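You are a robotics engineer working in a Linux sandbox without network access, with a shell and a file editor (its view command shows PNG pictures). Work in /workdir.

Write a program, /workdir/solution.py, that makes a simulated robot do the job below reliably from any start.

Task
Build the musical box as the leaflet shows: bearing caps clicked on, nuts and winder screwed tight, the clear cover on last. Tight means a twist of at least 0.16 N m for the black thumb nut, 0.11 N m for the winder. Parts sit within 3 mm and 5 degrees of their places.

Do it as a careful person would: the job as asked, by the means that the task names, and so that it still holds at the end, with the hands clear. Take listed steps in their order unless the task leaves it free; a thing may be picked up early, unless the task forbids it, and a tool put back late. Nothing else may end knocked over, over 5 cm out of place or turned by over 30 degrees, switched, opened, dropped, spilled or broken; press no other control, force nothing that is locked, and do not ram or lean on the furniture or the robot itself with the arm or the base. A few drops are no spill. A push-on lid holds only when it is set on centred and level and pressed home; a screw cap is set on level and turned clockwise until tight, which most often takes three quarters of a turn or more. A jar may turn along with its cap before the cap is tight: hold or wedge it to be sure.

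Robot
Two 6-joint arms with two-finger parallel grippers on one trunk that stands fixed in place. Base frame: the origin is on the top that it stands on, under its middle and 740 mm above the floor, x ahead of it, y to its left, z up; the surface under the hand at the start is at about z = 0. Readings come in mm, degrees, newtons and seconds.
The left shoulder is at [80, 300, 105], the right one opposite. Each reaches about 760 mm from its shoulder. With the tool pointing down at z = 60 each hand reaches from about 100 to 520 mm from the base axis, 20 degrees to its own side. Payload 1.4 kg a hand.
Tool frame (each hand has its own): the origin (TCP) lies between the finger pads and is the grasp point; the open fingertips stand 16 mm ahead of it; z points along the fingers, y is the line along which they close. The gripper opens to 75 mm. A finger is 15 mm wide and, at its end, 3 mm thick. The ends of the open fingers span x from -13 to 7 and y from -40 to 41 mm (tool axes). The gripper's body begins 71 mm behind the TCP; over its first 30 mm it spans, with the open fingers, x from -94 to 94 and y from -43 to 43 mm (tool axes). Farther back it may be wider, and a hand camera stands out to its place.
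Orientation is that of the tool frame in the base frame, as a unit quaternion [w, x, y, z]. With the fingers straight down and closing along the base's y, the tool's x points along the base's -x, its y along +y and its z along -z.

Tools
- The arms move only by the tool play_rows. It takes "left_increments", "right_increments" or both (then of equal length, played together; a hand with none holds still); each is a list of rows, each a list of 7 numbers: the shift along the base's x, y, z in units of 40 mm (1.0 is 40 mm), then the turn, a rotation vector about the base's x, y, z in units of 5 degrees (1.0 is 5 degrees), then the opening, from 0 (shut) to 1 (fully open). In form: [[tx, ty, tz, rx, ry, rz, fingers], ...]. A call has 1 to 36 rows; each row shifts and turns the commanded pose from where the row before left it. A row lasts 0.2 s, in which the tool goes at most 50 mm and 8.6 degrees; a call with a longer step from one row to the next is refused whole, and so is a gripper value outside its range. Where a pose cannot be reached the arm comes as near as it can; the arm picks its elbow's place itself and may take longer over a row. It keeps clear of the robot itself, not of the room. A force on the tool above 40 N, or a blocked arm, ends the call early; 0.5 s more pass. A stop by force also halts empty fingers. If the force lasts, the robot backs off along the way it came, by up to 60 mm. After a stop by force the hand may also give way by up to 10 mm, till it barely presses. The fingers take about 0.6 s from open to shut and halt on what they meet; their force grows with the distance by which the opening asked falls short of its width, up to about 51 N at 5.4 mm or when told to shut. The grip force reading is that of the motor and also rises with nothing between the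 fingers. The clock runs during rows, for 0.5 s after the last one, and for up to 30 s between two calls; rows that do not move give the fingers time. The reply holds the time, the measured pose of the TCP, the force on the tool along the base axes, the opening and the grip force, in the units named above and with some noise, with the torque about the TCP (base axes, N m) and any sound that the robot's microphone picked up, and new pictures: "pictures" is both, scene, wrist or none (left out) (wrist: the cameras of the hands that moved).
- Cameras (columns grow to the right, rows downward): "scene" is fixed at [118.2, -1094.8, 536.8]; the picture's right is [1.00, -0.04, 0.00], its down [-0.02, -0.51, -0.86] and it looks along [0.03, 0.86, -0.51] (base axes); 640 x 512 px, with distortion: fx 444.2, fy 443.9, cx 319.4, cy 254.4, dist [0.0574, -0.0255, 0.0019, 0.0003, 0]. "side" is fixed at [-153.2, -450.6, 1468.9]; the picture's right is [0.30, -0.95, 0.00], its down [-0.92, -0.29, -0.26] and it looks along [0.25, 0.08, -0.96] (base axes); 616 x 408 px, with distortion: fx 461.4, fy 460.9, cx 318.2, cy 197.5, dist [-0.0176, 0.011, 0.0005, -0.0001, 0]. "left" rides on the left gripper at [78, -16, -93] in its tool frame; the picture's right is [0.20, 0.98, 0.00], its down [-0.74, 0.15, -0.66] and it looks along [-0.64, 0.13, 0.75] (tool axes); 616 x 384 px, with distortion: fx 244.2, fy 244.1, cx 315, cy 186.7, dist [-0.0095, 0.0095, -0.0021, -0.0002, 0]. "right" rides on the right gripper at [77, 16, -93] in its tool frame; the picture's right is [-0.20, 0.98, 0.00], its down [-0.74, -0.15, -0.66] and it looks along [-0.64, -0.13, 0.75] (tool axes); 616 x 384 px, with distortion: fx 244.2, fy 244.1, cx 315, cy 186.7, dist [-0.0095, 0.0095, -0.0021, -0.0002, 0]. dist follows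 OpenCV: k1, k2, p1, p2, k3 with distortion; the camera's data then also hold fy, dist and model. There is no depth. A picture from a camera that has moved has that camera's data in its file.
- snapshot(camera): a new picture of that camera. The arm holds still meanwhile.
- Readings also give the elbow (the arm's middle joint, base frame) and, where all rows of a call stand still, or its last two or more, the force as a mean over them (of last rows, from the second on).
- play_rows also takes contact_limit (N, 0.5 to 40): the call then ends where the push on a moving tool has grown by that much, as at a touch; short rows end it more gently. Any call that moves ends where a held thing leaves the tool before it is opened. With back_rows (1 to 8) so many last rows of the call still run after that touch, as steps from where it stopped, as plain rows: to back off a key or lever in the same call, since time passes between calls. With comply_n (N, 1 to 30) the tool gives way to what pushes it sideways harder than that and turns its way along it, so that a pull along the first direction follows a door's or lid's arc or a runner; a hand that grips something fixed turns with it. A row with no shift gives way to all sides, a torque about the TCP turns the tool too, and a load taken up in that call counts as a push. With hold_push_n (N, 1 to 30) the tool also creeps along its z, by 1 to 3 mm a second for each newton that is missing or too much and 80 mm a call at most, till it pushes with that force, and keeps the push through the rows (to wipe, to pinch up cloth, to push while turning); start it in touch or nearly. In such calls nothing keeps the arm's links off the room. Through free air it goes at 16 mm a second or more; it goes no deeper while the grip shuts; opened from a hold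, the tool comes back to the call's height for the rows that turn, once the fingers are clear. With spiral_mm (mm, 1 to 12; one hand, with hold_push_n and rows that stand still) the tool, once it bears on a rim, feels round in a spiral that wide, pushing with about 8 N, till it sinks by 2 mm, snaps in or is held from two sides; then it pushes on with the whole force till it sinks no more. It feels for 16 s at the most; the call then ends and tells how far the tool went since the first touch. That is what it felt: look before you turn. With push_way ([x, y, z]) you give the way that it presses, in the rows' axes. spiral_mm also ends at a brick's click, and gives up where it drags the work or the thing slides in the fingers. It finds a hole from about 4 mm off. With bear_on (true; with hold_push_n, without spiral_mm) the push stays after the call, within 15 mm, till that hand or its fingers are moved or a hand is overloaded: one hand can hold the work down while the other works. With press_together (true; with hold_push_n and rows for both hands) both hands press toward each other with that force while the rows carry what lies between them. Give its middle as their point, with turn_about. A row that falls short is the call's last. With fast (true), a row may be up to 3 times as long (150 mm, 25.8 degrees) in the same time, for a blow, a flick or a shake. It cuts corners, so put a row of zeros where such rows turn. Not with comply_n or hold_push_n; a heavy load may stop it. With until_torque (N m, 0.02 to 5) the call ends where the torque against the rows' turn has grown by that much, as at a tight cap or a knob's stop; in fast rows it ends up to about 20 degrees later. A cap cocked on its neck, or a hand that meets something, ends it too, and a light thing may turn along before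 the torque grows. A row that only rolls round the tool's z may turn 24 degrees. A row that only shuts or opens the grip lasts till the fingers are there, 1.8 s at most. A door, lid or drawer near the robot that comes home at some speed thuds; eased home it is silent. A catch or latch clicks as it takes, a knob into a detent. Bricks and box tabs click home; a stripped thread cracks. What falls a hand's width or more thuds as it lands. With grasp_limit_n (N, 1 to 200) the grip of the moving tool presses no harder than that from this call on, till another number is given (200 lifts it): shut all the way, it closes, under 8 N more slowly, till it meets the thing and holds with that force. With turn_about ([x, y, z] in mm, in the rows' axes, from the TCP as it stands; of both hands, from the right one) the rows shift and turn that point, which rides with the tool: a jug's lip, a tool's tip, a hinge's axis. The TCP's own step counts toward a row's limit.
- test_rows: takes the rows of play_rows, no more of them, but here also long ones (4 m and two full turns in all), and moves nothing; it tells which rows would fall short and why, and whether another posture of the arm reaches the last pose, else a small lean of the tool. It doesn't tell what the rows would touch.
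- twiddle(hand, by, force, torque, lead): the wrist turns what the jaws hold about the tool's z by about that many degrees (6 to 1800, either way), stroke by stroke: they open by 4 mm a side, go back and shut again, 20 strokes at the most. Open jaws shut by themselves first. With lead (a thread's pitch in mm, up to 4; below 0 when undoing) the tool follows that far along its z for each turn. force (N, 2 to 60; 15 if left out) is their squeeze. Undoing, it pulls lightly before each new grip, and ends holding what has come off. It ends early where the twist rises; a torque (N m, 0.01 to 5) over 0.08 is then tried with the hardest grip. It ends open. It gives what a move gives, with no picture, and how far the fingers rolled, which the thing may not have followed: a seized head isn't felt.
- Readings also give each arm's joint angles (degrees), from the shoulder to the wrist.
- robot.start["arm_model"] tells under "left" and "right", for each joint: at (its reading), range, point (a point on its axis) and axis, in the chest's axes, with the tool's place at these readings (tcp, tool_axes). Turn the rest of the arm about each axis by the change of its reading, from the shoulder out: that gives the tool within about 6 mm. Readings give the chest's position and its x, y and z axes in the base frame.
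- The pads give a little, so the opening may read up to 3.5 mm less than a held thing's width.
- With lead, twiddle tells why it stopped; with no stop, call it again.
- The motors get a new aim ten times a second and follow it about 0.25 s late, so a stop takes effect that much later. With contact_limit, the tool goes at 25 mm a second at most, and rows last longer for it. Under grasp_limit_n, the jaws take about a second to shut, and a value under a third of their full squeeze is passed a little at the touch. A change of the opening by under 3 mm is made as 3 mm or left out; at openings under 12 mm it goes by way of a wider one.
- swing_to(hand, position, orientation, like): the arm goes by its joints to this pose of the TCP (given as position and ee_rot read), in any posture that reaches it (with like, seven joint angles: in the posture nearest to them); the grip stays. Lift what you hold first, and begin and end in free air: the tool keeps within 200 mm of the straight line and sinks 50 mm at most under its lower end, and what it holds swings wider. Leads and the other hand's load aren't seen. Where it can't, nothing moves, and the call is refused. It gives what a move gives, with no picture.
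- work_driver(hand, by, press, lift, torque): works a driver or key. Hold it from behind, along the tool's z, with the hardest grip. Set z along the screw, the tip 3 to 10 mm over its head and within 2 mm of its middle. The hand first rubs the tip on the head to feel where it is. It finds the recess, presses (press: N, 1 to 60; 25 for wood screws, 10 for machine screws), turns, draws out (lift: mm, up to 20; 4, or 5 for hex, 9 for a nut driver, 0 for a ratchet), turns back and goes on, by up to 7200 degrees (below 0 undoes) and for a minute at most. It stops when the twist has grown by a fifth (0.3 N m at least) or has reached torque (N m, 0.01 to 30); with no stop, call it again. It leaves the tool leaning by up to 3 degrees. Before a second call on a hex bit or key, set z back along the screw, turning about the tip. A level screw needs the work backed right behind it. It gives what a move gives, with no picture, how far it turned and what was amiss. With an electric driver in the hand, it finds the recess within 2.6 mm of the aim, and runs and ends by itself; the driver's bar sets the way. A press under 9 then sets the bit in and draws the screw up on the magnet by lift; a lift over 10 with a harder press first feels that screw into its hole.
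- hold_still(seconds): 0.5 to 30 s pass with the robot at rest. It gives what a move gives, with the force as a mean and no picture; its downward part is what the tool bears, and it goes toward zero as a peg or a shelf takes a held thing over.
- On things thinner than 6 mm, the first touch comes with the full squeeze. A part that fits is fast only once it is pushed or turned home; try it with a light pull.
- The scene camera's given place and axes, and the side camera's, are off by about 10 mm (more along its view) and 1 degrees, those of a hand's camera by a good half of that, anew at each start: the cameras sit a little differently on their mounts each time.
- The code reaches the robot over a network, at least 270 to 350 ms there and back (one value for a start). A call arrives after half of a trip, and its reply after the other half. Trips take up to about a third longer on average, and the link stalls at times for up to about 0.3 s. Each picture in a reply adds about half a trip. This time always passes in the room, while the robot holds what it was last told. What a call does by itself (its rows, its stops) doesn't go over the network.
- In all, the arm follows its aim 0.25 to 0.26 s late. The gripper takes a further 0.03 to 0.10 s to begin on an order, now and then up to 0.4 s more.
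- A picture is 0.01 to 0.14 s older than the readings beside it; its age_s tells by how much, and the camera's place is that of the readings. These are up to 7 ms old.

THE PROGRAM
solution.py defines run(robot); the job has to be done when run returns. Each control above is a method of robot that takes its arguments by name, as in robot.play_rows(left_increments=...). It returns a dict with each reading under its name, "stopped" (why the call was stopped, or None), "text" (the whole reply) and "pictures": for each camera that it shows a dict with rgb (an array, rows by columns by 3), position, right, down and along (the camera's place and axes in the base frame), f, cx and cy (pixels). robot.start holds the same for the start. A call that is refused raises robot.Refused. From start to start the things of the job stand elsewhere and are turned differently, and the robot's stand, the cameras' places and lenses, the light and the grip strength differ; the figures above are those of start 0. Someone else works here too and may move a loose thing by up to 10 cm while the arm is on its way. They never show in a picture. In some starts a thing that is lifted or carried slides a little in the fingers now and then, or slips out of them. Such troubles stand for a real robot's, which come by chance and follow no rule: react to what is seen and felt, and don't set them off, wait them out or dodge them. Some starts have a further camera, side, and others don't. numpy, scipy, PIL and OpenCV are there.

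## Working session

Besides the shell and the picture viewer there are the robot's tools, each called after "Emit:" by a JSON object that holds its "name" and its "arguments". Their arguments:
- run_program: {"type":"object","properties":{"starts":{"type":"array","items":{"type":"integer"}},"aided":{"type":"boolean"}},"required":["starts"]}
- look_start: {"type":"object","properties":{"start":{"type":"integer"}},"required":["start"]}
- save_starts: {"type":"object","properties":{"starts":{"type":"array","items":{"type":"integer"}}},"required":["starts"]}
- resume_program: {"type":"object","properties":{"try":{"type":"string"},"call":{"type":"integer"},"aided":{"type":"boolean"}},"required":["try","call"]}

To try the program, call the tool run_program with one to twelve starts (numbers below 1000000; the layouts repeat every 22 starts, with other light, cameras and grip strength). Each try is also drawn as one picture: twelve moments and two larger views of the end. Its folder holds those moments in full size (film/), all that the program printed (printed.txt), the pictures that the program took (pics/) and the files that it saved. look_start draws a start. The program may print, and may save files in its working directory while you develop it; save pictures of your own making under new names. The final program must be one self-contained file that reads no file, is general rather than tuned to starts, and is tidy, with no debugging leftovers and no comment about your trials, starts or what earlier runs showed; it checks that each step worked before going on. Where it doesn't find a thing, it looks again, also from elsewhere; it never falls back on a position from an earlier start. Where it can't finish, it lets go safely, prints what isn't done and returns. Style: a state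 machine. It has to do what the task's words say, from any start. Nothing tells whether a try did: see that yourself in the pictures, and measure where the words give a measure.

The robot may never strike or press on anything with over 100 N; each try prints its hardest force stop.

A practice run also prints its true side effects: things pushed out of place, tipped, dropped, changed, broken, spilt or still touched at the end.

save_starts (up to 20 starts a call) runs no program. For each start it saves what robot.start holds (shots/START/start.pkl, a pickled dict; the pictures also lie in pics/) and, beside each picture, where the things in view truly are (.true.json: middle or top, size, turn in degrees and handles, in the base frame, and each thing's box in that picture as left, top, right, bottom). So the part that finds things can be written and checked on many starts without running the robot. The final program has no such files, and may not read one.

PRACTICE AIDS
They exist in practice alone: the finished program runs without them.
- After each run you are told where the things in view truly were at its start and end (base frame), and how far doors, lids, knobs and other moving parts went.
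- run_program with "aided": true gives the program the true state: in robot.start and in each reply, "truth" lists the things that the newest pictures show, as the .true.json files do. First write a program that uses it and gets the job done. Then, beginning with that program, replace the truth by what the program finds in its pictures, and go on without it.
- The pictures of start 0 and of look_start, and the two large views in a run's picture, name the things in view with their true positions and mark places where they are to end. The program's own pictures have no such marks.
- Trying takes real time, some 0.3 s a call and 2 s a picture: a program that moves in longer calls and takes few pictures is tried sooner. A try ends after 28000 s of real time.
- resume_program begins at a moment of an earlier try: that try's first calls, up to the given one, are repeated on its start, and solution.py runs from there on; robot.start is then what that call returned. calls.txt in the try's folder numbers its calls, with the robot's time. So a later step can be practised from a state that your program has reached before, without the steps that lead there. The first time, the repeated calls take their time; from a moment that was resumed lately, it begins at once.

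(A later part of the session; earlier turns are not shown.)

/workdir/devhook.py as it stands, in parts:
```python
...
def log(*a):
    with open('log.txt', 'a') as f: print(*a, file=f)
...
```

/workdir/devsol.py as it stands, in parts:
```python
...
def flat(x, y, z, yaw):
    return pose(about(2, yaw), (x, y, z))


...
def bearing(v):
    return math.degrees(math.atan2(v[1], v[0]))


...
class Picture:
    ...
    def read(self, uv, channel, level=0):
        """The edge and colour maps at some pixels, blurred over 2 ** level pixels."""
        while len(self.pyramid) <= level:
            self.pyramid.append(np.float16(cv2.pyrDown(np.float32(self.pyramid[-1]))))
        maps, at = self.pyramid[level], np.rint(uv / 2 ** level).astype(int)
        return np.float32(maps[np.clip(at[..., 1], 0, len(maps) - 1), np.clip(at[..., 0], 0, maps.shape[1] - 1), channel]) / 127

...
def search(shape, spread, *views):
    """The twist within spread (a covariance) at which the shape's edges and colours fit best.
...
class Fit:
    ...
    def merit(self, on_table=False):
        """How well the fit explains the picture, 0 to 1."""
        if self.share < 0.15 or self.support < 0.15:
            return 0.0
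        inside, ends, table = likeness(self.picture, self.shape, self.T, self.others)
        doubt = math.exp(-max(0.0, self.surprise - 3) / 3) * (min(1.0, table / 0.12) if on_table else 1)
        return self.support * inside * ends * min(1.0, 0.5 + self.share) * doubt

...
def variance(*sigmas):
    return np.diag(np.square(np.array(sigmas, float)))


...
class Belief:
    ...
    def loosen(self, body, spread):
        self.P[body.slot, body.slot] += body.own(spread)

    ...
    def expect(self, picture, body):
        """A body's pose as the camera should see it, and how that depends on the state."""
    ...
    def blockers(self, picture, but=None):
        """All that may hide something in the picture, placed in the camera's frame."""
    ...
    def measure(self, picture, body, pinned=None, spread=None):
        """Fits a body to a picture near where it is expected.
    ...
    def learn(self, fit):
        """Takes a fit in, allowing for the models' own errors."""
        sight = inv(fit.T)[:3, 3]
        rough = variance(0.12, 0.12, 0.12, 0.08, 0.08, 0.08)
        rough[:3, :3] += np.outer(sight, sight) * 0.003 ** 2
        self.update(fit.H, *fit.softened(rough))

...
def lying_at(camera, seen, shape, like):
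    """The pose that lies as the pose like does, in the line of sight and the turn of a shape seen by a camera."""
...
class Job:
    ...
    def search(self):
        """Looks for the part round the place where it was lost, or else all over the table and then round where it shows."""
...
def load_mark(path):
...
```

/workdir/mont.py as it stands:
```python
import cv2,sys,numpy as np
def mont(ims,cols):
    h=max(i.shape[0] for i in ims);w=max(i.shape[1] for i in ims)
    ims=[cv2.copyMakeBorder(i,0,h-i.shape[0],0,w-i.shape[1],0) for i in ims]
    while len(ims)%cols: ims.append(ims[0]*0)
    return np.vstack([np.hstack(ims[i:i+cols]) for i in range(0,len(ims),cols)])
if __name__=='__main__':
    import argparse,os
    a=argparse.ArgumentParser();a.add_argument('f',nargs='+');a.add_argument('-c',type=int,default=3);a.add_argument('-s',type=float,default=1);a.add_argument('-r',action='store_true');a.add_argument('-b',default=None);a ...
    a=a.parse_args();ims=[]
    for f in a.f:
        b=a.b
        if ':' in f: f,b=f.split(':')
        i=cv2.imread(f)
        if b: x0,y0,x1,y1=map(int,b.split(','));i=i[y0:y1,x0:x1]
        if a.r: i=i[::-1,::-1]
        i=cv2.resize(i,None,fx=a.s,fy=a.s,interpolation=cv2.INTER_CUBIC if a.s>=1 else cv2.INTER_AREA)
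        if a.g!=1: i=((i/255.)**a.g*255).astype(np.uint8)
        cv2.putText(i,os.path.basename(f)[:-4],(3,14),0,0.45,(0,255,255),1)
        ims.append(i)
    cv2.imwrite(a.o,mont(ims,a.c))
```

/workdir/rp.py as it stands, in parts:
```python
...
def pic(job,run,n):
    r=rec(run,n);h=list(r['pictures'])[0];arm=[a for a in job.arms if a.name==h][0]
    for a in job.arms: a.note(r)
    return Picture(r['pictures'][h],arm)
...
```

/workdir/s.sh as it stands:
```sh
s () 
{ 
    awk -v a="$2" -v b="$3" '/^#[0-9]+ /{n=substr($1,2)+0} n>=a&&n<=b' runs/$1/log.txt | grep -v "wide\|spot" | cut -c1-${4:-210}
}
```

```bash
cd /workdir; . ./s.sh; sed -n '458,501p;1067,1092p' runs/034_start50/log.txt | cut -c1-175; sed -n 205,217p src/c_models.py; sed -n 56,73p src/c_models.py
```

```text
== INSERT cap  [call 244, setbacks 2, cpu 150, rss 284]
#247 t506 l n8 [172.  184.3  48.1  -1.2   3.3 -41.7] pictu=wrist -> p [302.5, 84.0, 102.8] F [0.5, -0.7, 0.3] M [0.01, 0.0, -0.01] gap 26.0 54.9  
      off [ 1.54  1.32 27.61] tilt 0.0
    meas cap sup 0.37 share 0.54 surp 1.5 [0.56 0.74 0.44] [-0.13  1.19  0.29  3.63  0.35  0.13]
    wide cap sup 0.41 share 0.55 surp 1.1 [] [-0.23  3.39 -0.16 10.8   0.89  0.99]
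    meas base sup 0.63 share 0.27 surp 2.5 [] [-0.94 -0.66  0.03 -0.06  0.22 -0.48]
#248 t508 l n2 [-2.5 -1.9 -1.4 -0.1  0.2 -1. ] conta=15.0 -> p [299.8, 81.8, 102.0] F [0.0, 0.3, 0.5] M [-0.02, 0.03, 0.0] gap 26.0 55.1  
      off [-0.19 -0.38 26.69] tilt 0.2
#249 t509 l n3 [ 0.1  0.2 -9.6  0.1 -0.1  0. ] conta=8.0 pictu=wrist -> p [298.5, 82.0, 93.5] F [0.5, 0.0, -0.8] M [0.02, 0.01, 0.01] gap 26.0 55.3  
      off [-1.52 -0.09 18.19] tilt 0.2
    meas cap sup 0.38 share 0.53 surp 1.6 [0.53 0.77 0.71] [0.37 0.65 0.53 3.28 0.01 0.18]
    wide cap sup 0.27 share 0.54 surp 3.4 [] [ 0.64  9.62 -2.14 38.54 -2.39  6.64]
    meas base sup 0.60 share 0.27 surp 0.7 [] [-0.09 -0.14  0.14  0.01  0.04  0.  ]
#250 t511 l n2 [ 2.  -0.6 -2.9  3.5 -0.1 -0.2] conta=15.0 -> p [301.6, 80.9, 90.8] F [-0.6, 1.1, -1.0] M [-0.03, 0.02, -0.06] gap 26.0 55.0  
      off [ 1.14 -0.62 15.3 ] tilt 0.1
#251 t512 l n2 [-1.1  0.6 -0.2  0.2  0.   0.4] conta=15.0 -> p [300.5, 80.5, 90.9] F [-0.4, 0.6, 0.1] M [0.0, -0.01, 0.01] gap 26.0 54.5  
      off [-0.13 -0.96 15.3 ] tilt 0.3
#252 t514 l n2 [ 0.   1.  -0.3 -0.1 -0.3 -0. ] conta=15.0 -> p [300.3, 81.8, 89.6] F [0.0, -0.4, -0.6] M [-0.03, -0.03, -0.01] gap 26.0 55.2  
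      off [-0.28  0.48 13.99] tilt 0.4
#253 t516 l n5 [ 0.2 -0.4 -7.  -0.4 -0.1  0.1] conta=6.0 -> p [299.3, 83.0, 86.4] F [-0.4, -0.7, 0.1] M [0.01, 0.03, 0.05] gap 26.0 55.0 STOP row 5 (left hand): the force on t
      off [-1.16  1.58 10.91] tilt 0.2
#254 t517 l n3 [ 2.7 -1.5  4.2 -0.1  0.2  0.1]  -> p [302.5, 81.4, 90.1] F [-0.4, 0.9, 0.3] M [-0.03, -0.02, 0.0] gap 26.0 55.2  
      off [ 2.12 -0.08 14.66] tilt 0.4
#255 t519 l n9 [ -0.   -0.2 -17.7   0.   -0.    0. ] conta=6.0 -> p [302.5, 81.7, 86.8] F [0.0, 0.3, 0.1] M [0.0, 0.03, -0.01] gap 26.0 55.0 STOP row 5 (left hand): the force 
      off [ 2.08  0.28 11.34] tilt 0.3
#256 t520 l n3 [-3.4 -0.1  3.8 -0.   0.2 -0.1]  -> p [299.6, 81.1, 88.9] F [0.6, -0.2, -0.2] M [-0.04, 0.0, 0.01] gap 26.0 54.3  
      off [-1.   -0.49 13.39] tilt 0.2
#257 t522 l n8 [ -0.   -0.2 -16.4   0.   -0.    0. ] conta=6.0 -> p [299.1, 81.7, 86.9] F [0.1, -0.4, -0.8] M [0.02, -0.01, 0.04] gap 26.0 54.1 STOP row 4 (left hand): the for
      off [-1.43  0.1  11.45] tilt 0.3
#258 t523 l n3 [ 4.4 -0.2  3.7  0.2  0.2 -0.1]  -> p [303.4, 79.4, 90.0] F [-0.4, 0.8, -0.3] M [-0.01, -0.01, 0.0] gap 26.0 55.0  
      off [ 2.71 -2.06 14.4 ] tilt 0.3
#259 t525 l n2 [ 0.1  2.1 -0.4 -0.2 -0.2 -0.2] conta=15.0 -> p [302.9, 82.1, 88.8] F [0.5, -0.2, -0.2] M [0.02, -0.04, 0.02] gap 26.0 54.8  
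      off [ 2.24  0.72 13.21] tilt 0.4
#260 t526 l n2 [ 0.6 -0.6  0.8 -0.3 -0.3  0.2] conta=15.0 -> p [303.3, 82.0, 89.8] F [1.2, -1.3, -0.3] M [0.01, -0.02, 0.0] gap 26.0 55.0  
      off [ 2.74  0.51 14.3 ] tilt 0.1
#261 t528 l n8 [ -0.   -0.2 -17.3   0.   -0.    0. ] conta=6.0 -> p [303.1, 82.3, 86.7] F [-0.2, 0.8, -0.4] M [0.02, -0.01, -0.01] gap 26.0 55.5 STOP row 4 (left hand): the fo
      off [ 2.63  0.76 11.29] tilt 0.3
#262 t529 l n3 [-5.4 -0.6  3.9  0.2  0.1  0.1]  -> p [299.3, 81.5, 89.8] F [0.5, -0.4, -0.9] M [-0.03, 0.03, 0.0] gap 26.0 55.1  
      off [-1.33 -0.18 14.32] tilt 0.2
#263 t530 l n2 [-1.6  0.1 -0.2  0.2  0.1  0.3] conta=15.0 -> p [297.6, 81.4, 89.4] F [0.2, 0.3, -0.4] M [0.03, 0.01, 0.0] gap 26.0 54.8  
      off [-3.13 -0.28 13.88] tilt 0.1
#264 t532 l n8 [ -0.   -0.2 -16.9   0.   -0.    0. ] conta=6.0 -> p [296.2, 82.0, 86.7] F [-0.4, -0.4, -0.8] M [-0.03, -0.04, 0.0] gap 26.0 54.9 STOP row 4 (left hand): the fo
      off [-4.5   0.27 11.24] tilt 0.3
!! SETBACK it does not go in @ insert < insert
== INSERT cap  [call 548, setbacks 12, cpu 220, rss 284]
#551 t1022 l n10 [ 77.6 184.2  48.3  -2.2   4.8 -63.7] pictu=wrist -> p [299.2, 82.7, 107.5] F [0.9, -0.3, 0.6] M [0.01, 0.02, 0.02] gap 26.0 55.6  
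      off [-1.33 -0.14 28.46] tilt 0.4
    meas cap sup 0.66 share 0.67 surp 2.6 [0.57 0.74 0.71] [ 0.23 -0.72  0.72  1.63  0.08 -0.95]
    wide cap sup 0.55 share 0.61 surp 3.4 [] [  0.4   -5.29   2.85 -28.96   0.67  -0.86]
    meas base sup 0.64 share 0.28 surp 2.1 [] [-0.66 -0.36  0.31  0.05  0.15 -0.41]
#552 t1024 l n4 [  0.9  -2.  -11.4   2.    0.5   0.4] conta=8.0 pictu=wrist -> p [300.7, 80.9, 96.2] F [-0.3, -0.3, 0.3] M [-0.02, 0.01, 0.02] gap 26.0 54.5  
      off [ 0.43  0.12 17.17] tilt 0.5
    meas cap sup 0.66 share 0.67 surp 2.7 [0.52 0.86 0.86] [ 0.39 -0.76  0.77  0.35 -0.25 -0.07]
    wide cap sup 0.47 share 0.62 surp 3.0 [] [  1.01  -6.22   2.08 -29.64  -3.77   0.56]
    meas base sup 0.64 share 0.26 surp 1.4 [] [ 0.07  0.13 -0.46  0.04 -0.05 -0.05]
#553 t1027 l n7 [ -0.4  -1.2 -11.    0.8  -0.7   0.6] conta=6.0 -> p [300.2, 78.7, 86.7] F [0.3, 0.4, 0.2] M [0.02, 0.0, 0.0] gap 26.0 55.2  
      off [-0.18 -1.07  8.61] tilt 0.1
#554 t1028 l n6 [  0.   -0.2 -11.6   0.   -0.    0. ] conta=6.0 -> p [300.0, 79.7, 80.8] F [-1.2, 1.0, 1.7] M [-0.04, 0.02, -0.01] gap 26.0 54.9 STOP row 5 (left hand): the fo
      off [-0.29  0.06  2.76] tilt 0.2
#555 t1031 l n11 [  0.   -0.3 -18.    0.   -0.    0. ] conta=14 -> p [299.9, 80.5, 79.0] F [-1.0, 1.2, 1.5] M [-0.1, 0.06, -0.03] gap 26.0 54.6 STOP row 7 (left hand): the for
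      off [-0.32  0.81  1.03] tilt 0.4
#556 t1032 l n2 [0. 0. 0. 0. 0. 0.]  -> p [300.8, 79.5, 78.6] F [-1.1, 0.3, -0.2] M [0.01, 0.01, 0.0] gap 33.2 0.0  
#557 t1034 l n4 [-0.1  0.5 30.  -0.   0.  -0. ] pictu=wrist -> p [300.0, 80.0, 107.0] F [-0.2, -0.3, -0.7] M [0.0, 0.0, 0.0] gap 33.2 0.0  
== VERIFY cap  [call 557, setbacks 12, cpu 221, rss 284]
    meas base sup 0.68 share 0.23 surp 0.8 [] [-0.09 -0.18  0.25  0.04 -0.02 -0.03]
    insp [ 0.6  -0.79  1.63  1.64  0.54  0.12] [(0.71, np.float64(0.59), 0.74)]
#560 t1039 l n13 [20.6  1.3 11.7  8.   5.  89. ] pictu=wrist -> p [320.6, 80.5, 120.6] F [-0.6, 0.1, 0.2] M [0.0, 0.01, 0.02] gap 33.2 0.0  
    meas base sup 0.62 share 0.39 surp 4.4 [] [-0.5   0.29  0.54 -0.57 -0.12  0.29]
    insp [ 0.37 -0.79  0.46 -2.31 -0.38 -0.37] [(0.71, np.float64(0.57), 0.76), (0.68, np.float64(0.69), 0.83)]
    JUDGE NEXT_STEP [-0.37  0.79  0.46] misfit [0.87 0.46 2.37]
        return np.array([np.linalg.norm(off[:2, 3]), abs(off[2, 3]), angle])


STEPS = [Step("cylinder", flat(22.2, -4.0, 57.9, 90), 10, over=28, axis=X, beside=1.3),
         *[Step("cap", shift(*post, 51.9), 12.1, 3, slant=slant, clicks=True) for post, slant in zip(POSTS, (0.09, 0))],
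         Step("comb", shift(-21.5, -5.07, BLOCK_TOP), 20.7, 16, catches=True),
         Step("bar", shift(-36.25, -5.07, 58.3), 14.7, 5, catches=True),
         *[Step("nut", shift(*stud, 62.3), 10.7, 5.7, axis=Z, thread=Thread(0.8, 45, 0.24)) for stud in STUDS],
         Step("barrel", shift(*ARBOR, PLATE_TOP), 31.2, axis=Z),
         Step("winder", shift(*ARBOR, 55), 10.1, 5, axis=Z, thread=Thread(1.0, 180, 0.17)),
         Step("brake", flat(*BRAKE_PIN, 35.9, 90), 27.5, axis=Z),
         Step("wheel", shift(*WHEEL_PIN, PLATE_TOP), 21.3, axis=Z),
         Step("cover", shift(z=21.6), 12.3, over=80)]


def axle(radius, x0, x1):
    return rod(radius, x0, x1)[:, [2, 0, 1]]


PLATE_TOP, BLOCK_TOP, STUD_TOP, ARBOR_TOP, POST_TOP, SLOT = 33.9, 52.3, 73.0, 65.1, 64.0, 55.3
STUDS, POSTS = [(-36.25, 27.12), (-36.25, -37.27)], [(22.2, 61.93), (22.2, -68.09)]
ARBOR, BRAKE_PIN, WHEEL_PIN = (-24.25, 90.5), (-22.16, -92.75), (21.26, -92.8)

BASE = Shape([("walnut", slab(75, 130, 2.4, 21.6)),
              ("brass", np.vstack([slab(61.5, 117, 21.6, 29.5), slab(58.5, 114, 21.6, PLATE_TOP)])),
              ("", box(-48.4, -22.3, -55.2, 45.1, PLATE_TOP, BLOCK_TOP)),
              *[pin(2.5, BLOCK_TOP, STUD_TOP, stud, 1.2) for stud in STUDS], pin(3, PLATE_TOP, ARBOR_TOP, ARBOR, 1.2),
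              ("", rod(5.1, PLATE_TOP, 35.9, *BRAKE_PIN)), pin(1.5, 35.9, 63.4, BRAKE_PIN, 0.8), pin(1.5, PLATE_TOP, 55.2, WHEEL_PIN, 0.8),
              *[("", box(x - 8.6, x + 8.6, y - 4, y + 4, PLATE_TOP, SLOT)) for x, y in POSTS],
              *[("", prism([(x + s * u, z) for u, z in ((3.5, SLOT), (8.6, SLOT), (8.6, POST_TOP), (6.85, POST_TOP), (3.5, 60.4))], y - 4, y + 4))
                for x, y in POSTS for s in (1, -1)]])
```

```bash
cd /workdir; cat > x1.py <<'EOF'
exec(open('rp.py').read())
import re
run='034_start50'
L=open(f'runs/{run}/log.txt').read()
ns=[int(x) for x in re.findall(r'#(\d+) [^\n]*pictu',L)]
ims=[]
for n in [n for n in ns if 140<n<250]:
    fs=sorted(glob.glob(f'runs/{run}/fit/{n:03d}_*_cap.jpg'))
    if fs:
        im=cv2.resize(cv2.imread(fs[0]),(260,260));cv2.putText(im,str(n),(4,250),0,.6,(0,255,255),2);ims.append(im)
print(len(ims))
ims=ims[:28]
while len(ims)%7: ims.append(ims[0]*0)
cv2.imwrite('v/a.png',np.vstack([np.hstack(ims[i:i+7]) for i in range(0,len(ims),7)]))
EOF
OMP_NUM_THREADS=1 python x1.py; sed -n '235,457p' runs/034_start50/log.txt | grep "^==\|meas cap\|^#.*pictu\|^!!\|up \[" | cut -c1-120 | sed 's/ t[0-9]* . n[0-9]* \[.*pictu=wrist//' | grep -v "PLAN\|RECOVER\|LOCATE" | awk '/^#/{printf "%s ",$1;next}{print}' | cut -c1-110
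```

```text
31
== GRASP cap  [call 139, setbacks 0, cpu 102, rss 284]
#143     meas cap sup 0.65 share 0.84 surp 1.1 [0.69 0.98 0.92] [ 2.32  0.59  1.72  0.08 -0.41  0.31]
#144     meas cap sup 0.68 share 0.84 surp 4.0 [0.64 0.97 0.88] [-0.04 -0.21  1.28  0.16 -0.16  0.05]
#146     meas cap sup 0.68 share 0.83 surp 2.8 [0.62 0.96 0.69] [ 0.08  0.02 -1.14  0.37  0.02  0.01]
#149     meas cap sup 0.68 share 0.49 surp 1.2 [0.64 0.87 0.87] [ 0.05 -0.03 -1.1   1.46  0.38  0.2 ]
== SET_DOWN cap  [call 150, setbacks 0, cpu 105, rss 284]
#153     meas cap sup 0.62 share 0.50 surp 0.8 [0.94 0.8  0.8 ] [-0.02 -0.06 -0.02  0.51  0.36 -0.05]
#157     meas cap sup 0.63 share 0.84 surp 1.2 [0.71 0.83 0.75] [ 1.01  0.94  1.06  0.15 -0.1   0.13]
== GRASP cap  [call 160, setbacks 0, cpu 107, rss 284]
#165     meas cap sup 0.55 share 0.83 surp 0.7 [0.7  0.74 0.71] [ 0.3   0.48 -0.6   0.2   0.21 -0.11]
#166     meas cap sup 0.58 share 0.73 surp 2.4 [0.8  0.43 0.42] [ 0.34 -0.7   0.05  0.03 -0.58  0.17]
#167     meas cap sup 0.51 share 0.23 surp 4.8 [0.93 0.25 0.06] [ 1.51  0.13 -0.42  0.08 -0.25  0.02]
!! SETBACK it is not where it was @ watch < take < grasp
== SEARCH cap  [call 168, setbacks 1, cpu 111, rss 284]
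#170 #172 #174 #176 #178         0.37 True [170.34 -15.45   5.01] up [-0.  1. -0.]
        0.37 True [171.4  -15.38   5.01] up [-0. -1. -0.]
        0.36 True [171.48 -16.32   5.  ] up [0. 1. 0.]
        0.36 True [171.49 -16.33   5.  ] up [ 0.  1. -0.]
== GRASP cap  [call 181, setbacks 1, cpu 122, rss 284]
#183     meas cap sup 0.51 share 0.83 surp 0.8 [0.72 0.73 0.66] [ 2.01 -0.19  0.78  0.28 -0.66  0.1 ]
#184     meas cap sup 0.58 share 0.74 surp 3.3 [0.82 0.41 0.4 ] [-0.96 -0.38 -0.25  0.05  0.    0.23]
#185     meas cap sup 0.54 share 0.27 surp 1.7 [0.9  0.27 0.08] [ 0.32 -0.04 -0.18  0.14  0.52 -0.04]
!! SETBACK it is not where it was @ watch < take < grasp
== SEARCH cap  [call 186, setbacks 2, cpu 126, rss 284]
#188 #190 #192 #194 #196         0.35 True [171.24 -16.52   5.  ] up [ 0.  1. -0.]
        0.35 True [171.48 -16.45   5.  ] up [ 0.  1. -0.]
        0.25 False [170.94 -16.05   8.75] up [ 0.16  0.91 -0.38]
        0.24 False [170.88 -15.48   7.83] up [-0.1  -0.93 -0.35]
== GRASP cap  [call 198, setbacks 2, cpu 138, rss 284]
#201     meas cap sup 0.60 share 0.85 surp 1.3 [0.8  0.86 0.71] [-0.98  0.94  1.37  0.18  0.17  0.22]
#202     meas cap sup 0.61 share 0.86 surp 1.3 [0.8  0.9  0.74] [ 0.01  0.39 -0.14 -0.03 -0.09  0.12]
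#203     meas cap sup 0.65 share 0.85 surp 1.7 [0.72 0.93 0.55] [-0.13  0.05 -0.35 -0.32 -0.1   0.17]
#206     meas cap sup 0.63 share 0.56 surp 2.3 [0.75 0.9  0.9 ] [ 0.34  0.95  0.67  4.24 -0.5  -0.03]
== SET_DOWN cap  [call 207, setbacks 2, cpu 141, rss 284]
#209     meas cap sup 0.63 share 0.57 surp 1.4 [0.71 0.9  0.9 ] [-0.08 -0.49 -0.27  0.86  0.11  0.43]
#213     meas cap sup 0.62 share 0.86 surp 0.9 [0.85 0.87 0.74] [0.12 0.47 1.27 0.12 0.48 0.12]
== GRASP cap  [call 215, setbacks 2, cpu 143, rss 284]
#219     meas cap sup 0.57 share 0.83 surp 0.6 [0.61 0.7  0.63] [ 0.94  0.03 -0.49  0.25 -1.01  0.  ]
#220     meas cap sup 0.46 share 0.82 surp 3.1 [0.84 0.5  0.41] [-1.06 -0.28  0.01  0.02  0.23 -0.17]
#222     meas cap sup 0.49 share 0.82 surp 2.0 [0.74 0.51 0.17] [-0.44 -0.39 -0.15 -0.09  0.26 -0.07]
#225     meas cap sup 0.59 share 0.52 surp 0.5 [0.94 0.53 0.13] [ 0.12  0.12 -0.12  0.71 -0.03 -0.18]
== SET_DOWN cap  [call 226, setbacks 2, cpu 146, rss 284]
#229     meas cap sup 0.68 share 0.53 surp 2.9 [0.99 0.91 0.91] [ 0.12 -1.68 -0.18 -4.69 -0.24  0.06]
#233     meas cap sup 0.54 share 0.81 surp 3.4 [0.75 0.8  0.61] [ -1.09 -13.6   -0.81   0.3   -0.06   0.84]
== GRASP cap  [call 234, setbacks 2, cpu 147, rss 284]
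#240     meas cap sup 0.45 share 0.81 surp 2.2 [0.59 0.85 0.84] [ 2.17  0.64 -2.75 -0.28  0.14  0.35]
#241     meas cap sup 0.48 share 0.84 surp 1.9 [0.57 0.87 0.86] [ 0.39 -0.01 -0.06 -0.26  0.16  0.55]
#244     meas cap sup 0.37 share 0.56 surp 1.5 [0.63 0.8  0.8 ] [ 0.26  1.   -0.55  1.79  0.21  0.01]
```

View /workdir/v/a.png

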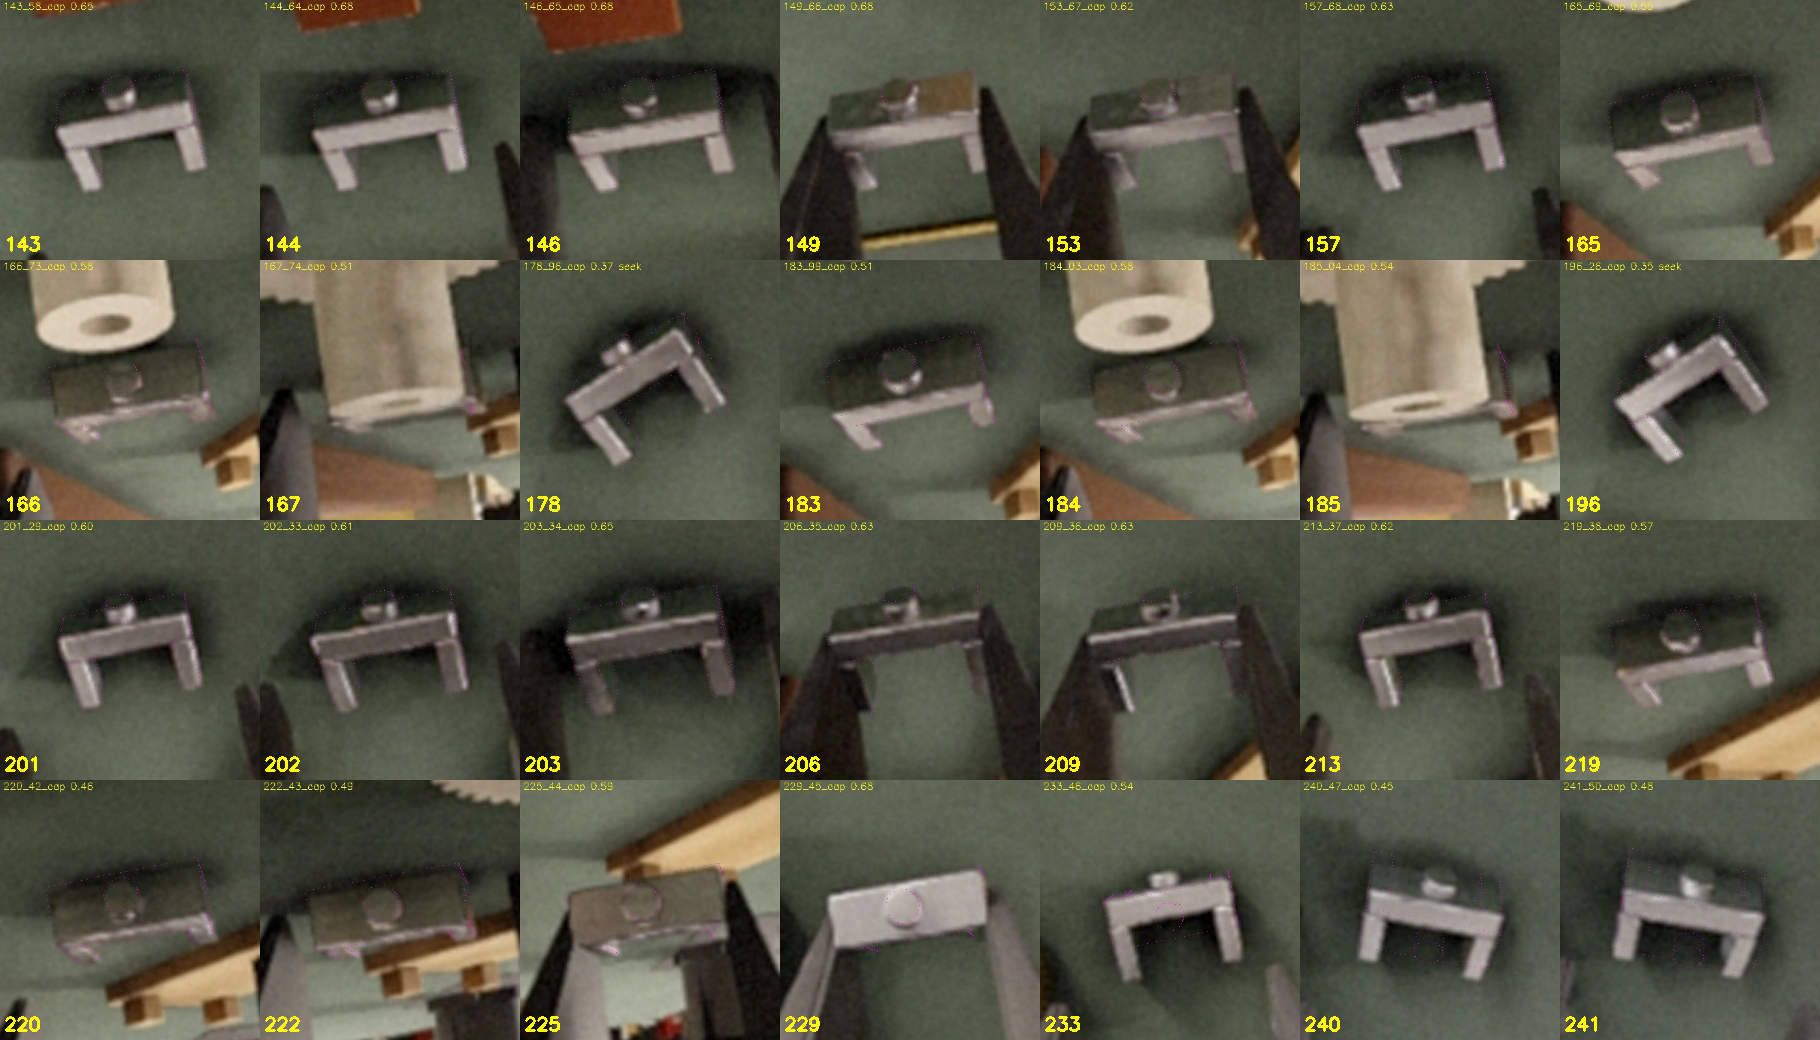

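```bash
cd /workdir; sed -n '1,27p;118,200p' src/e_belief.py; grep -n "^CAP_LYING\|HALF" src/c_models.py | head -4
```

```text
# ---------------------------------------------------------------- what is believed: a Kalman filter over the arms' errors and the things' poses

def variance(*sigmas):
    return np.diag(np.square(np.array(sigmas, float)))


class Body:
    """A thing with its pose: in the base frame, or in the tool's frame while an arm holds it.

    slot and scale are where the filter keeps the pose's error, and how much larger than its model the thing looks.
    seat is its pose on the base once it is set there; last is where it was when it was lost."""

    def __init__(self, name, shape, slot, scale):
        self.name, self.shape, self.slot, self.scale = name, shape, slot, scale
        self.T = self.holder = self.seat = self.last = None

    def own(self, spread):
        """A spread along the base's axes, or about the pads of the arm that holds the body, in the body's own frame."""
        turned = adjoint(inv(self.T) @ shift(*(PAD if self.holder else self.T[:3, 3])))
        return turned @ spread @ turned.T


class Belief:
    """Each arm has errors of its joints' zeros, a sag, errors of its camera's mount and of its own stand,
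    and a rest that holds near one posture only."""
        return self.tool(picture.arm, picture.joints) @ self.mount(picture.arm)

    def where(self, body):
        if body.seat is not None:
            return self.base.T @ body.seat
        return body.T if body.holder is None else self.tool(body.holder, body.holder.joints) @ body.T

    def travel(self, arm, q):
        """The arm is now in the posture q: the farther it went, the less of the local error holds."""
        kept = math.exp(-np.abs((q - arm.believed_at) * (1, 1, 1, 0.7, 0.7, 0.4)).max() / 30)
        local = self.part(arm, self.LOCAL)
        self.x[local] *= kept
        self.P[local] *= kept
        self.P[:, local] *= kept
        self.P[local, local] += (1 - kept * kept) * self.ARM_SPREAD[self.LOCAL, self.LOCAL]
        arm.believed_at = q

    def drift(self, arm, q, T):
        """How the errors of an arm in the posture q move a frame T that is thought to ride with its tool."""
        H = np.zeros((6, len(self.x)))
        frames = links(self.true_joints(arm, q), arm.side)
        axes = np.array([f[:3, a] * s for f, a, s in zip(frames, (2, 1, 1, 1, 0, 2), (arm.side, 1, 1, 1, -arm.side, -arm.side))])
        screws = np.c_[np.cross([f[:3, 3] for f in frames[:6]], axes) * math.pi / 180, axes].T
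        H[:, self.part(arm, self.STAND)] = adjoint(inv(T) @ arm.foot)
        H[:, self.part(arm, self.JOINTS)] = adjoint(inv(T) @ self.stand(arm)) @ screws @ self.joint_errors(q)
        H[:, self.part(arm, self.LOCAL)] = adjoint(inv(T) @ self.tool(arm, q))
        return H

    def expect(self, picture, body):
        """A body's pose as the camera should see it, and how that depends on the state."""
        arm = picture.arm
        if body.holder is arm:
            in_tool, H = body.T, np.zeros((6, len(self.x)))
        else:
            T = self.where(body)
            in_tool, H = inv(self.tool(arm, picture.joints)) @ T, -self.drift(arm, picture.joints, T)
            if body.holder is not None:
                H += self.drift(body.holder, body.holder.joints, T)
        seen = inv(self.mount(arm)) @ in_tool
        ray = inv(seen)[:3, 3] - body.shape.centre
        H[:, self.part(arm, self.MOUNT)] = -adjoint(inv(in_tool))
        H[:, body.slot], H[:3, body.scale.start] = np.eye(6), ray
        return seen @ shift(*ray * self.x[body.scale]), H

    def blockers(self, picture, but=None):
        """All that may hide something in the picture, placed in the camera's frame."""
        arm = picture.arm
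        from_tool, from_world = inv(self.mount(arm)), inv(self.camera(picture))
        found = hand_at(from_tool, picture.gap)[:3]
        found += [(body.shape, from_tool @ body.T if body.holder is arm else from_world @ self.where(body)) for body in self.placed(but)]
        for holder in {body.holder for body in self.bodies} - {None, arm}:
            found += hand_at(from_world @ holder.tool, holder.gap)
        return found

    def unexplained(self, picture):
        """The pixels that show nothing known."""
        return np.max([picture.silhouette(*blocker) for blocker in self.blockers(picture)], 0) == 0

    def measure(self, picture, body, pinned=None, spread=None):
        """Fits a body to a picture near where it is expected.

        pinned tells to how many mm its line of sight is known; spread takes the place of what the filter knows."""
        self.travel(picture.arm, picture.joints)
        T, H = self.expect(picture, body)
        spread = H @ self.P @ H.T if spread is None else body.own(spread)
        if pinned:
            across = np.linalg.svd([inv(T)[:3, 3] - body.shape.centre])[2][1:] @ adjoint(shift(*-body.shape.centre))[:3]
            spread -= spread @ across.T @ np.linalg.solve(across @ spread @ across.T + pinned ** 2 * np.eye(2), across @ spread)
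        others = self.blockers(picture, body)
        fit = Fit(picture, body.shape, T, spread, others, search(body.shape, spread, (picture, T, others)))
        fit.H = H
        return fit

    def update(self, H, information, pull):
        PH = self.P @ H.T
        gain = PH @ np.linalg.inv(np.eye(len(H)) + information @ H @ PH)
        self.x += gain @ pull
        self.P -= gain @ information @ PH.T
        self.P = (self.P + self.P.T) / 2
        for body in self.bodies:
            if body.T is not None:
                body.T = body.T @ twist(self.x[body.slot])
            self.x[body.slot] = 0
149:ROUND, HALF, OVER = [turn(2, a) for a in range(0, 360, 15)], [turn(2, 0), turn(2, 180)], turn(0, 180)
151:CAP_LYING = shift(z=5) @ turn(0, 90) @ shift(z=-10.5)
156:    "cap": Kind(CAP, HALF, [(np.eye(4), [0, -8, 8, -16, 16]), (CAP_LYING, [0])], [turn(1, 90), turn(1, 162)],
163:    "bar": Kind(BAR, HALF, STANDING, [turn(1, 90)],
```

```bash
cd /workdir; cat > x1.py <<'EOF'
exec(open('rp.py').read())
import re
def stance(B,p,body):
    T,camera,others=B.expect(p,body)[0],B.camera(p),B.blockers(p,body)
    res=[]
    for S,spread in [(T,variance(2,2,.5,1,1,4))]+[(inv(camera)@lying_at(camera,T,CAP,flat(0,0,0,bearing(body.T[:,0]))@twin@CAP_LYING),variance(3,.5,3,1,6,1)) for twin in HALF]:
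        fit=Fit(p,CAP,S,spread,others,search(CAP,spread,(p,S,others)))
        res.append((fit.support,fit.merit()))
    return np.array(res)
for run in sorted(os.listdir('runs')):
    if not os.path.exists(f'runs/{run}/log.txt') or int(run[:3])<26: continue
    L=open(f'runs/{run}/log.txt').read()
    for m in re.finditer(r'== (GRASP) cap  \[call (\d+)[^\n]*\n(.*?)(?=\n== )',L,re.S):
        st,n0=m.group(1),int(m.group(2))
        f=f'runs/{run}/marks/{n0:04d}_{st.lower()}.pkl'
        if not os.path.exists(f): continue
        job=load_mark(f);b=job.part;B=job.belief
        if b.T[2,2]<.9: continue
        ns=[int(x) for x in re.findall(r'#(\d+) [^\n]*pictu',m.group(3))][:1]
        for n in [max(int(x) for x in re.findall(r'#(\d+) [^\n]*pictu',L[:m.start()]))]+ns:
            p=pic(job,run,n)
            B.loosen(b,ON_TABLE)
            fit=B.measure(p,b)
            if fit.support<.3: continue
            B.learn(fit)
            r=stance(B,p,b)
            print(run,n,'sup',np.round(r[:,0],2),'merit',np.round(r[:,1],2),'<<<' if r[1:,0].max()>r[0,0]-.05 or r[1:,1].max()>r[0,1]-.03 else '')
EOF
time OMP_NUM_THREADS=1 python x1.py > /tmp/o.txt; wc -l /tmp/o.txt; awk 'NR%12==0 || /<<</' /tmp/o.txt
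```

```text
100 /tmp/o.txt
028_start33 236 sup [0.56 0.52 0.21] merit [0.26 0.09 0.05] <<<
028_start37 207 sup [0.67 0.45 0.27] merit [0.4  0.29 0.05] 
030_start40 150 sup [0.47 0.38 0.19] merit [0.32 0.27 0.08] 
030_start43 89 sup [0.63 0.42 0.23] merit [0.39 0.26 0.1 ] 
030_start43 270 sup [0.65 0.37 0.26] merit [0.45 0.22 0.08] 
034_start48 92 sup [0.62 0.41 0.24] merit [0.28 0.08 0.05] 
034_start50 233 sup [0.55 0.68 0.19] merit [0.33 0.64 0.11] <<<
034_start50 240 sup [0.44 0.65 0.23] merit [0.22 0.46 0.12] <<<
034_start50 275 sup [0.5  0.69 0.24] merit [0.33 0.65 0.12] <<<
034_start50 284 sup [0.5  0.72 0.3 ] merit [0.25 0.56 0.13] <<<
034_start50 341 sup [0.47 0.64 0.23] merit [0.19 0.44 0.11] <<<
034_start50 344 sup [0.41 0.65 0.2 ] merit [0.17 0.39 0.11] <<<
034_start50 362 sup [0.48 0.76 0.26] merit [0.25 0.63 0.11] <<<
034_start50 365 sup [0.46 0.64 0.27] merit [0.25 0.33 0.1 ] <<<
034_start50 439 sup [0.44 0.5  0.27] merit [0.25 0.16 0.08] <<<
034_start50 445 sup [0.39 0.46 0.22] merit [0.17 0.19 0.07] <<<
034_start50 463 sup [0.45 0.74 0.25] merit [0.27 0.73 0.13] <<<
034_start50 467 sup [0.48 0.63 0.23] merit [0.28 0.39 0.11] <<<
034_start50 480 sup [0.44 0.47 0.34] merit [0.29 0.15 0.08] <<<
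034_start50 482 sup [0.45 0.44 0.29] merit [0.27 0.13 0.08] <<<
034_start50 543 sup [0.66 0.42 0.26] merit [0.56 0.33 0.14] 
034_start68 192 sup [0.7  0.44 0.27] merit [0.41 0.07 0.06] 
real	0m49.615s
user	0m46.928s
sys	0m1.114s
```

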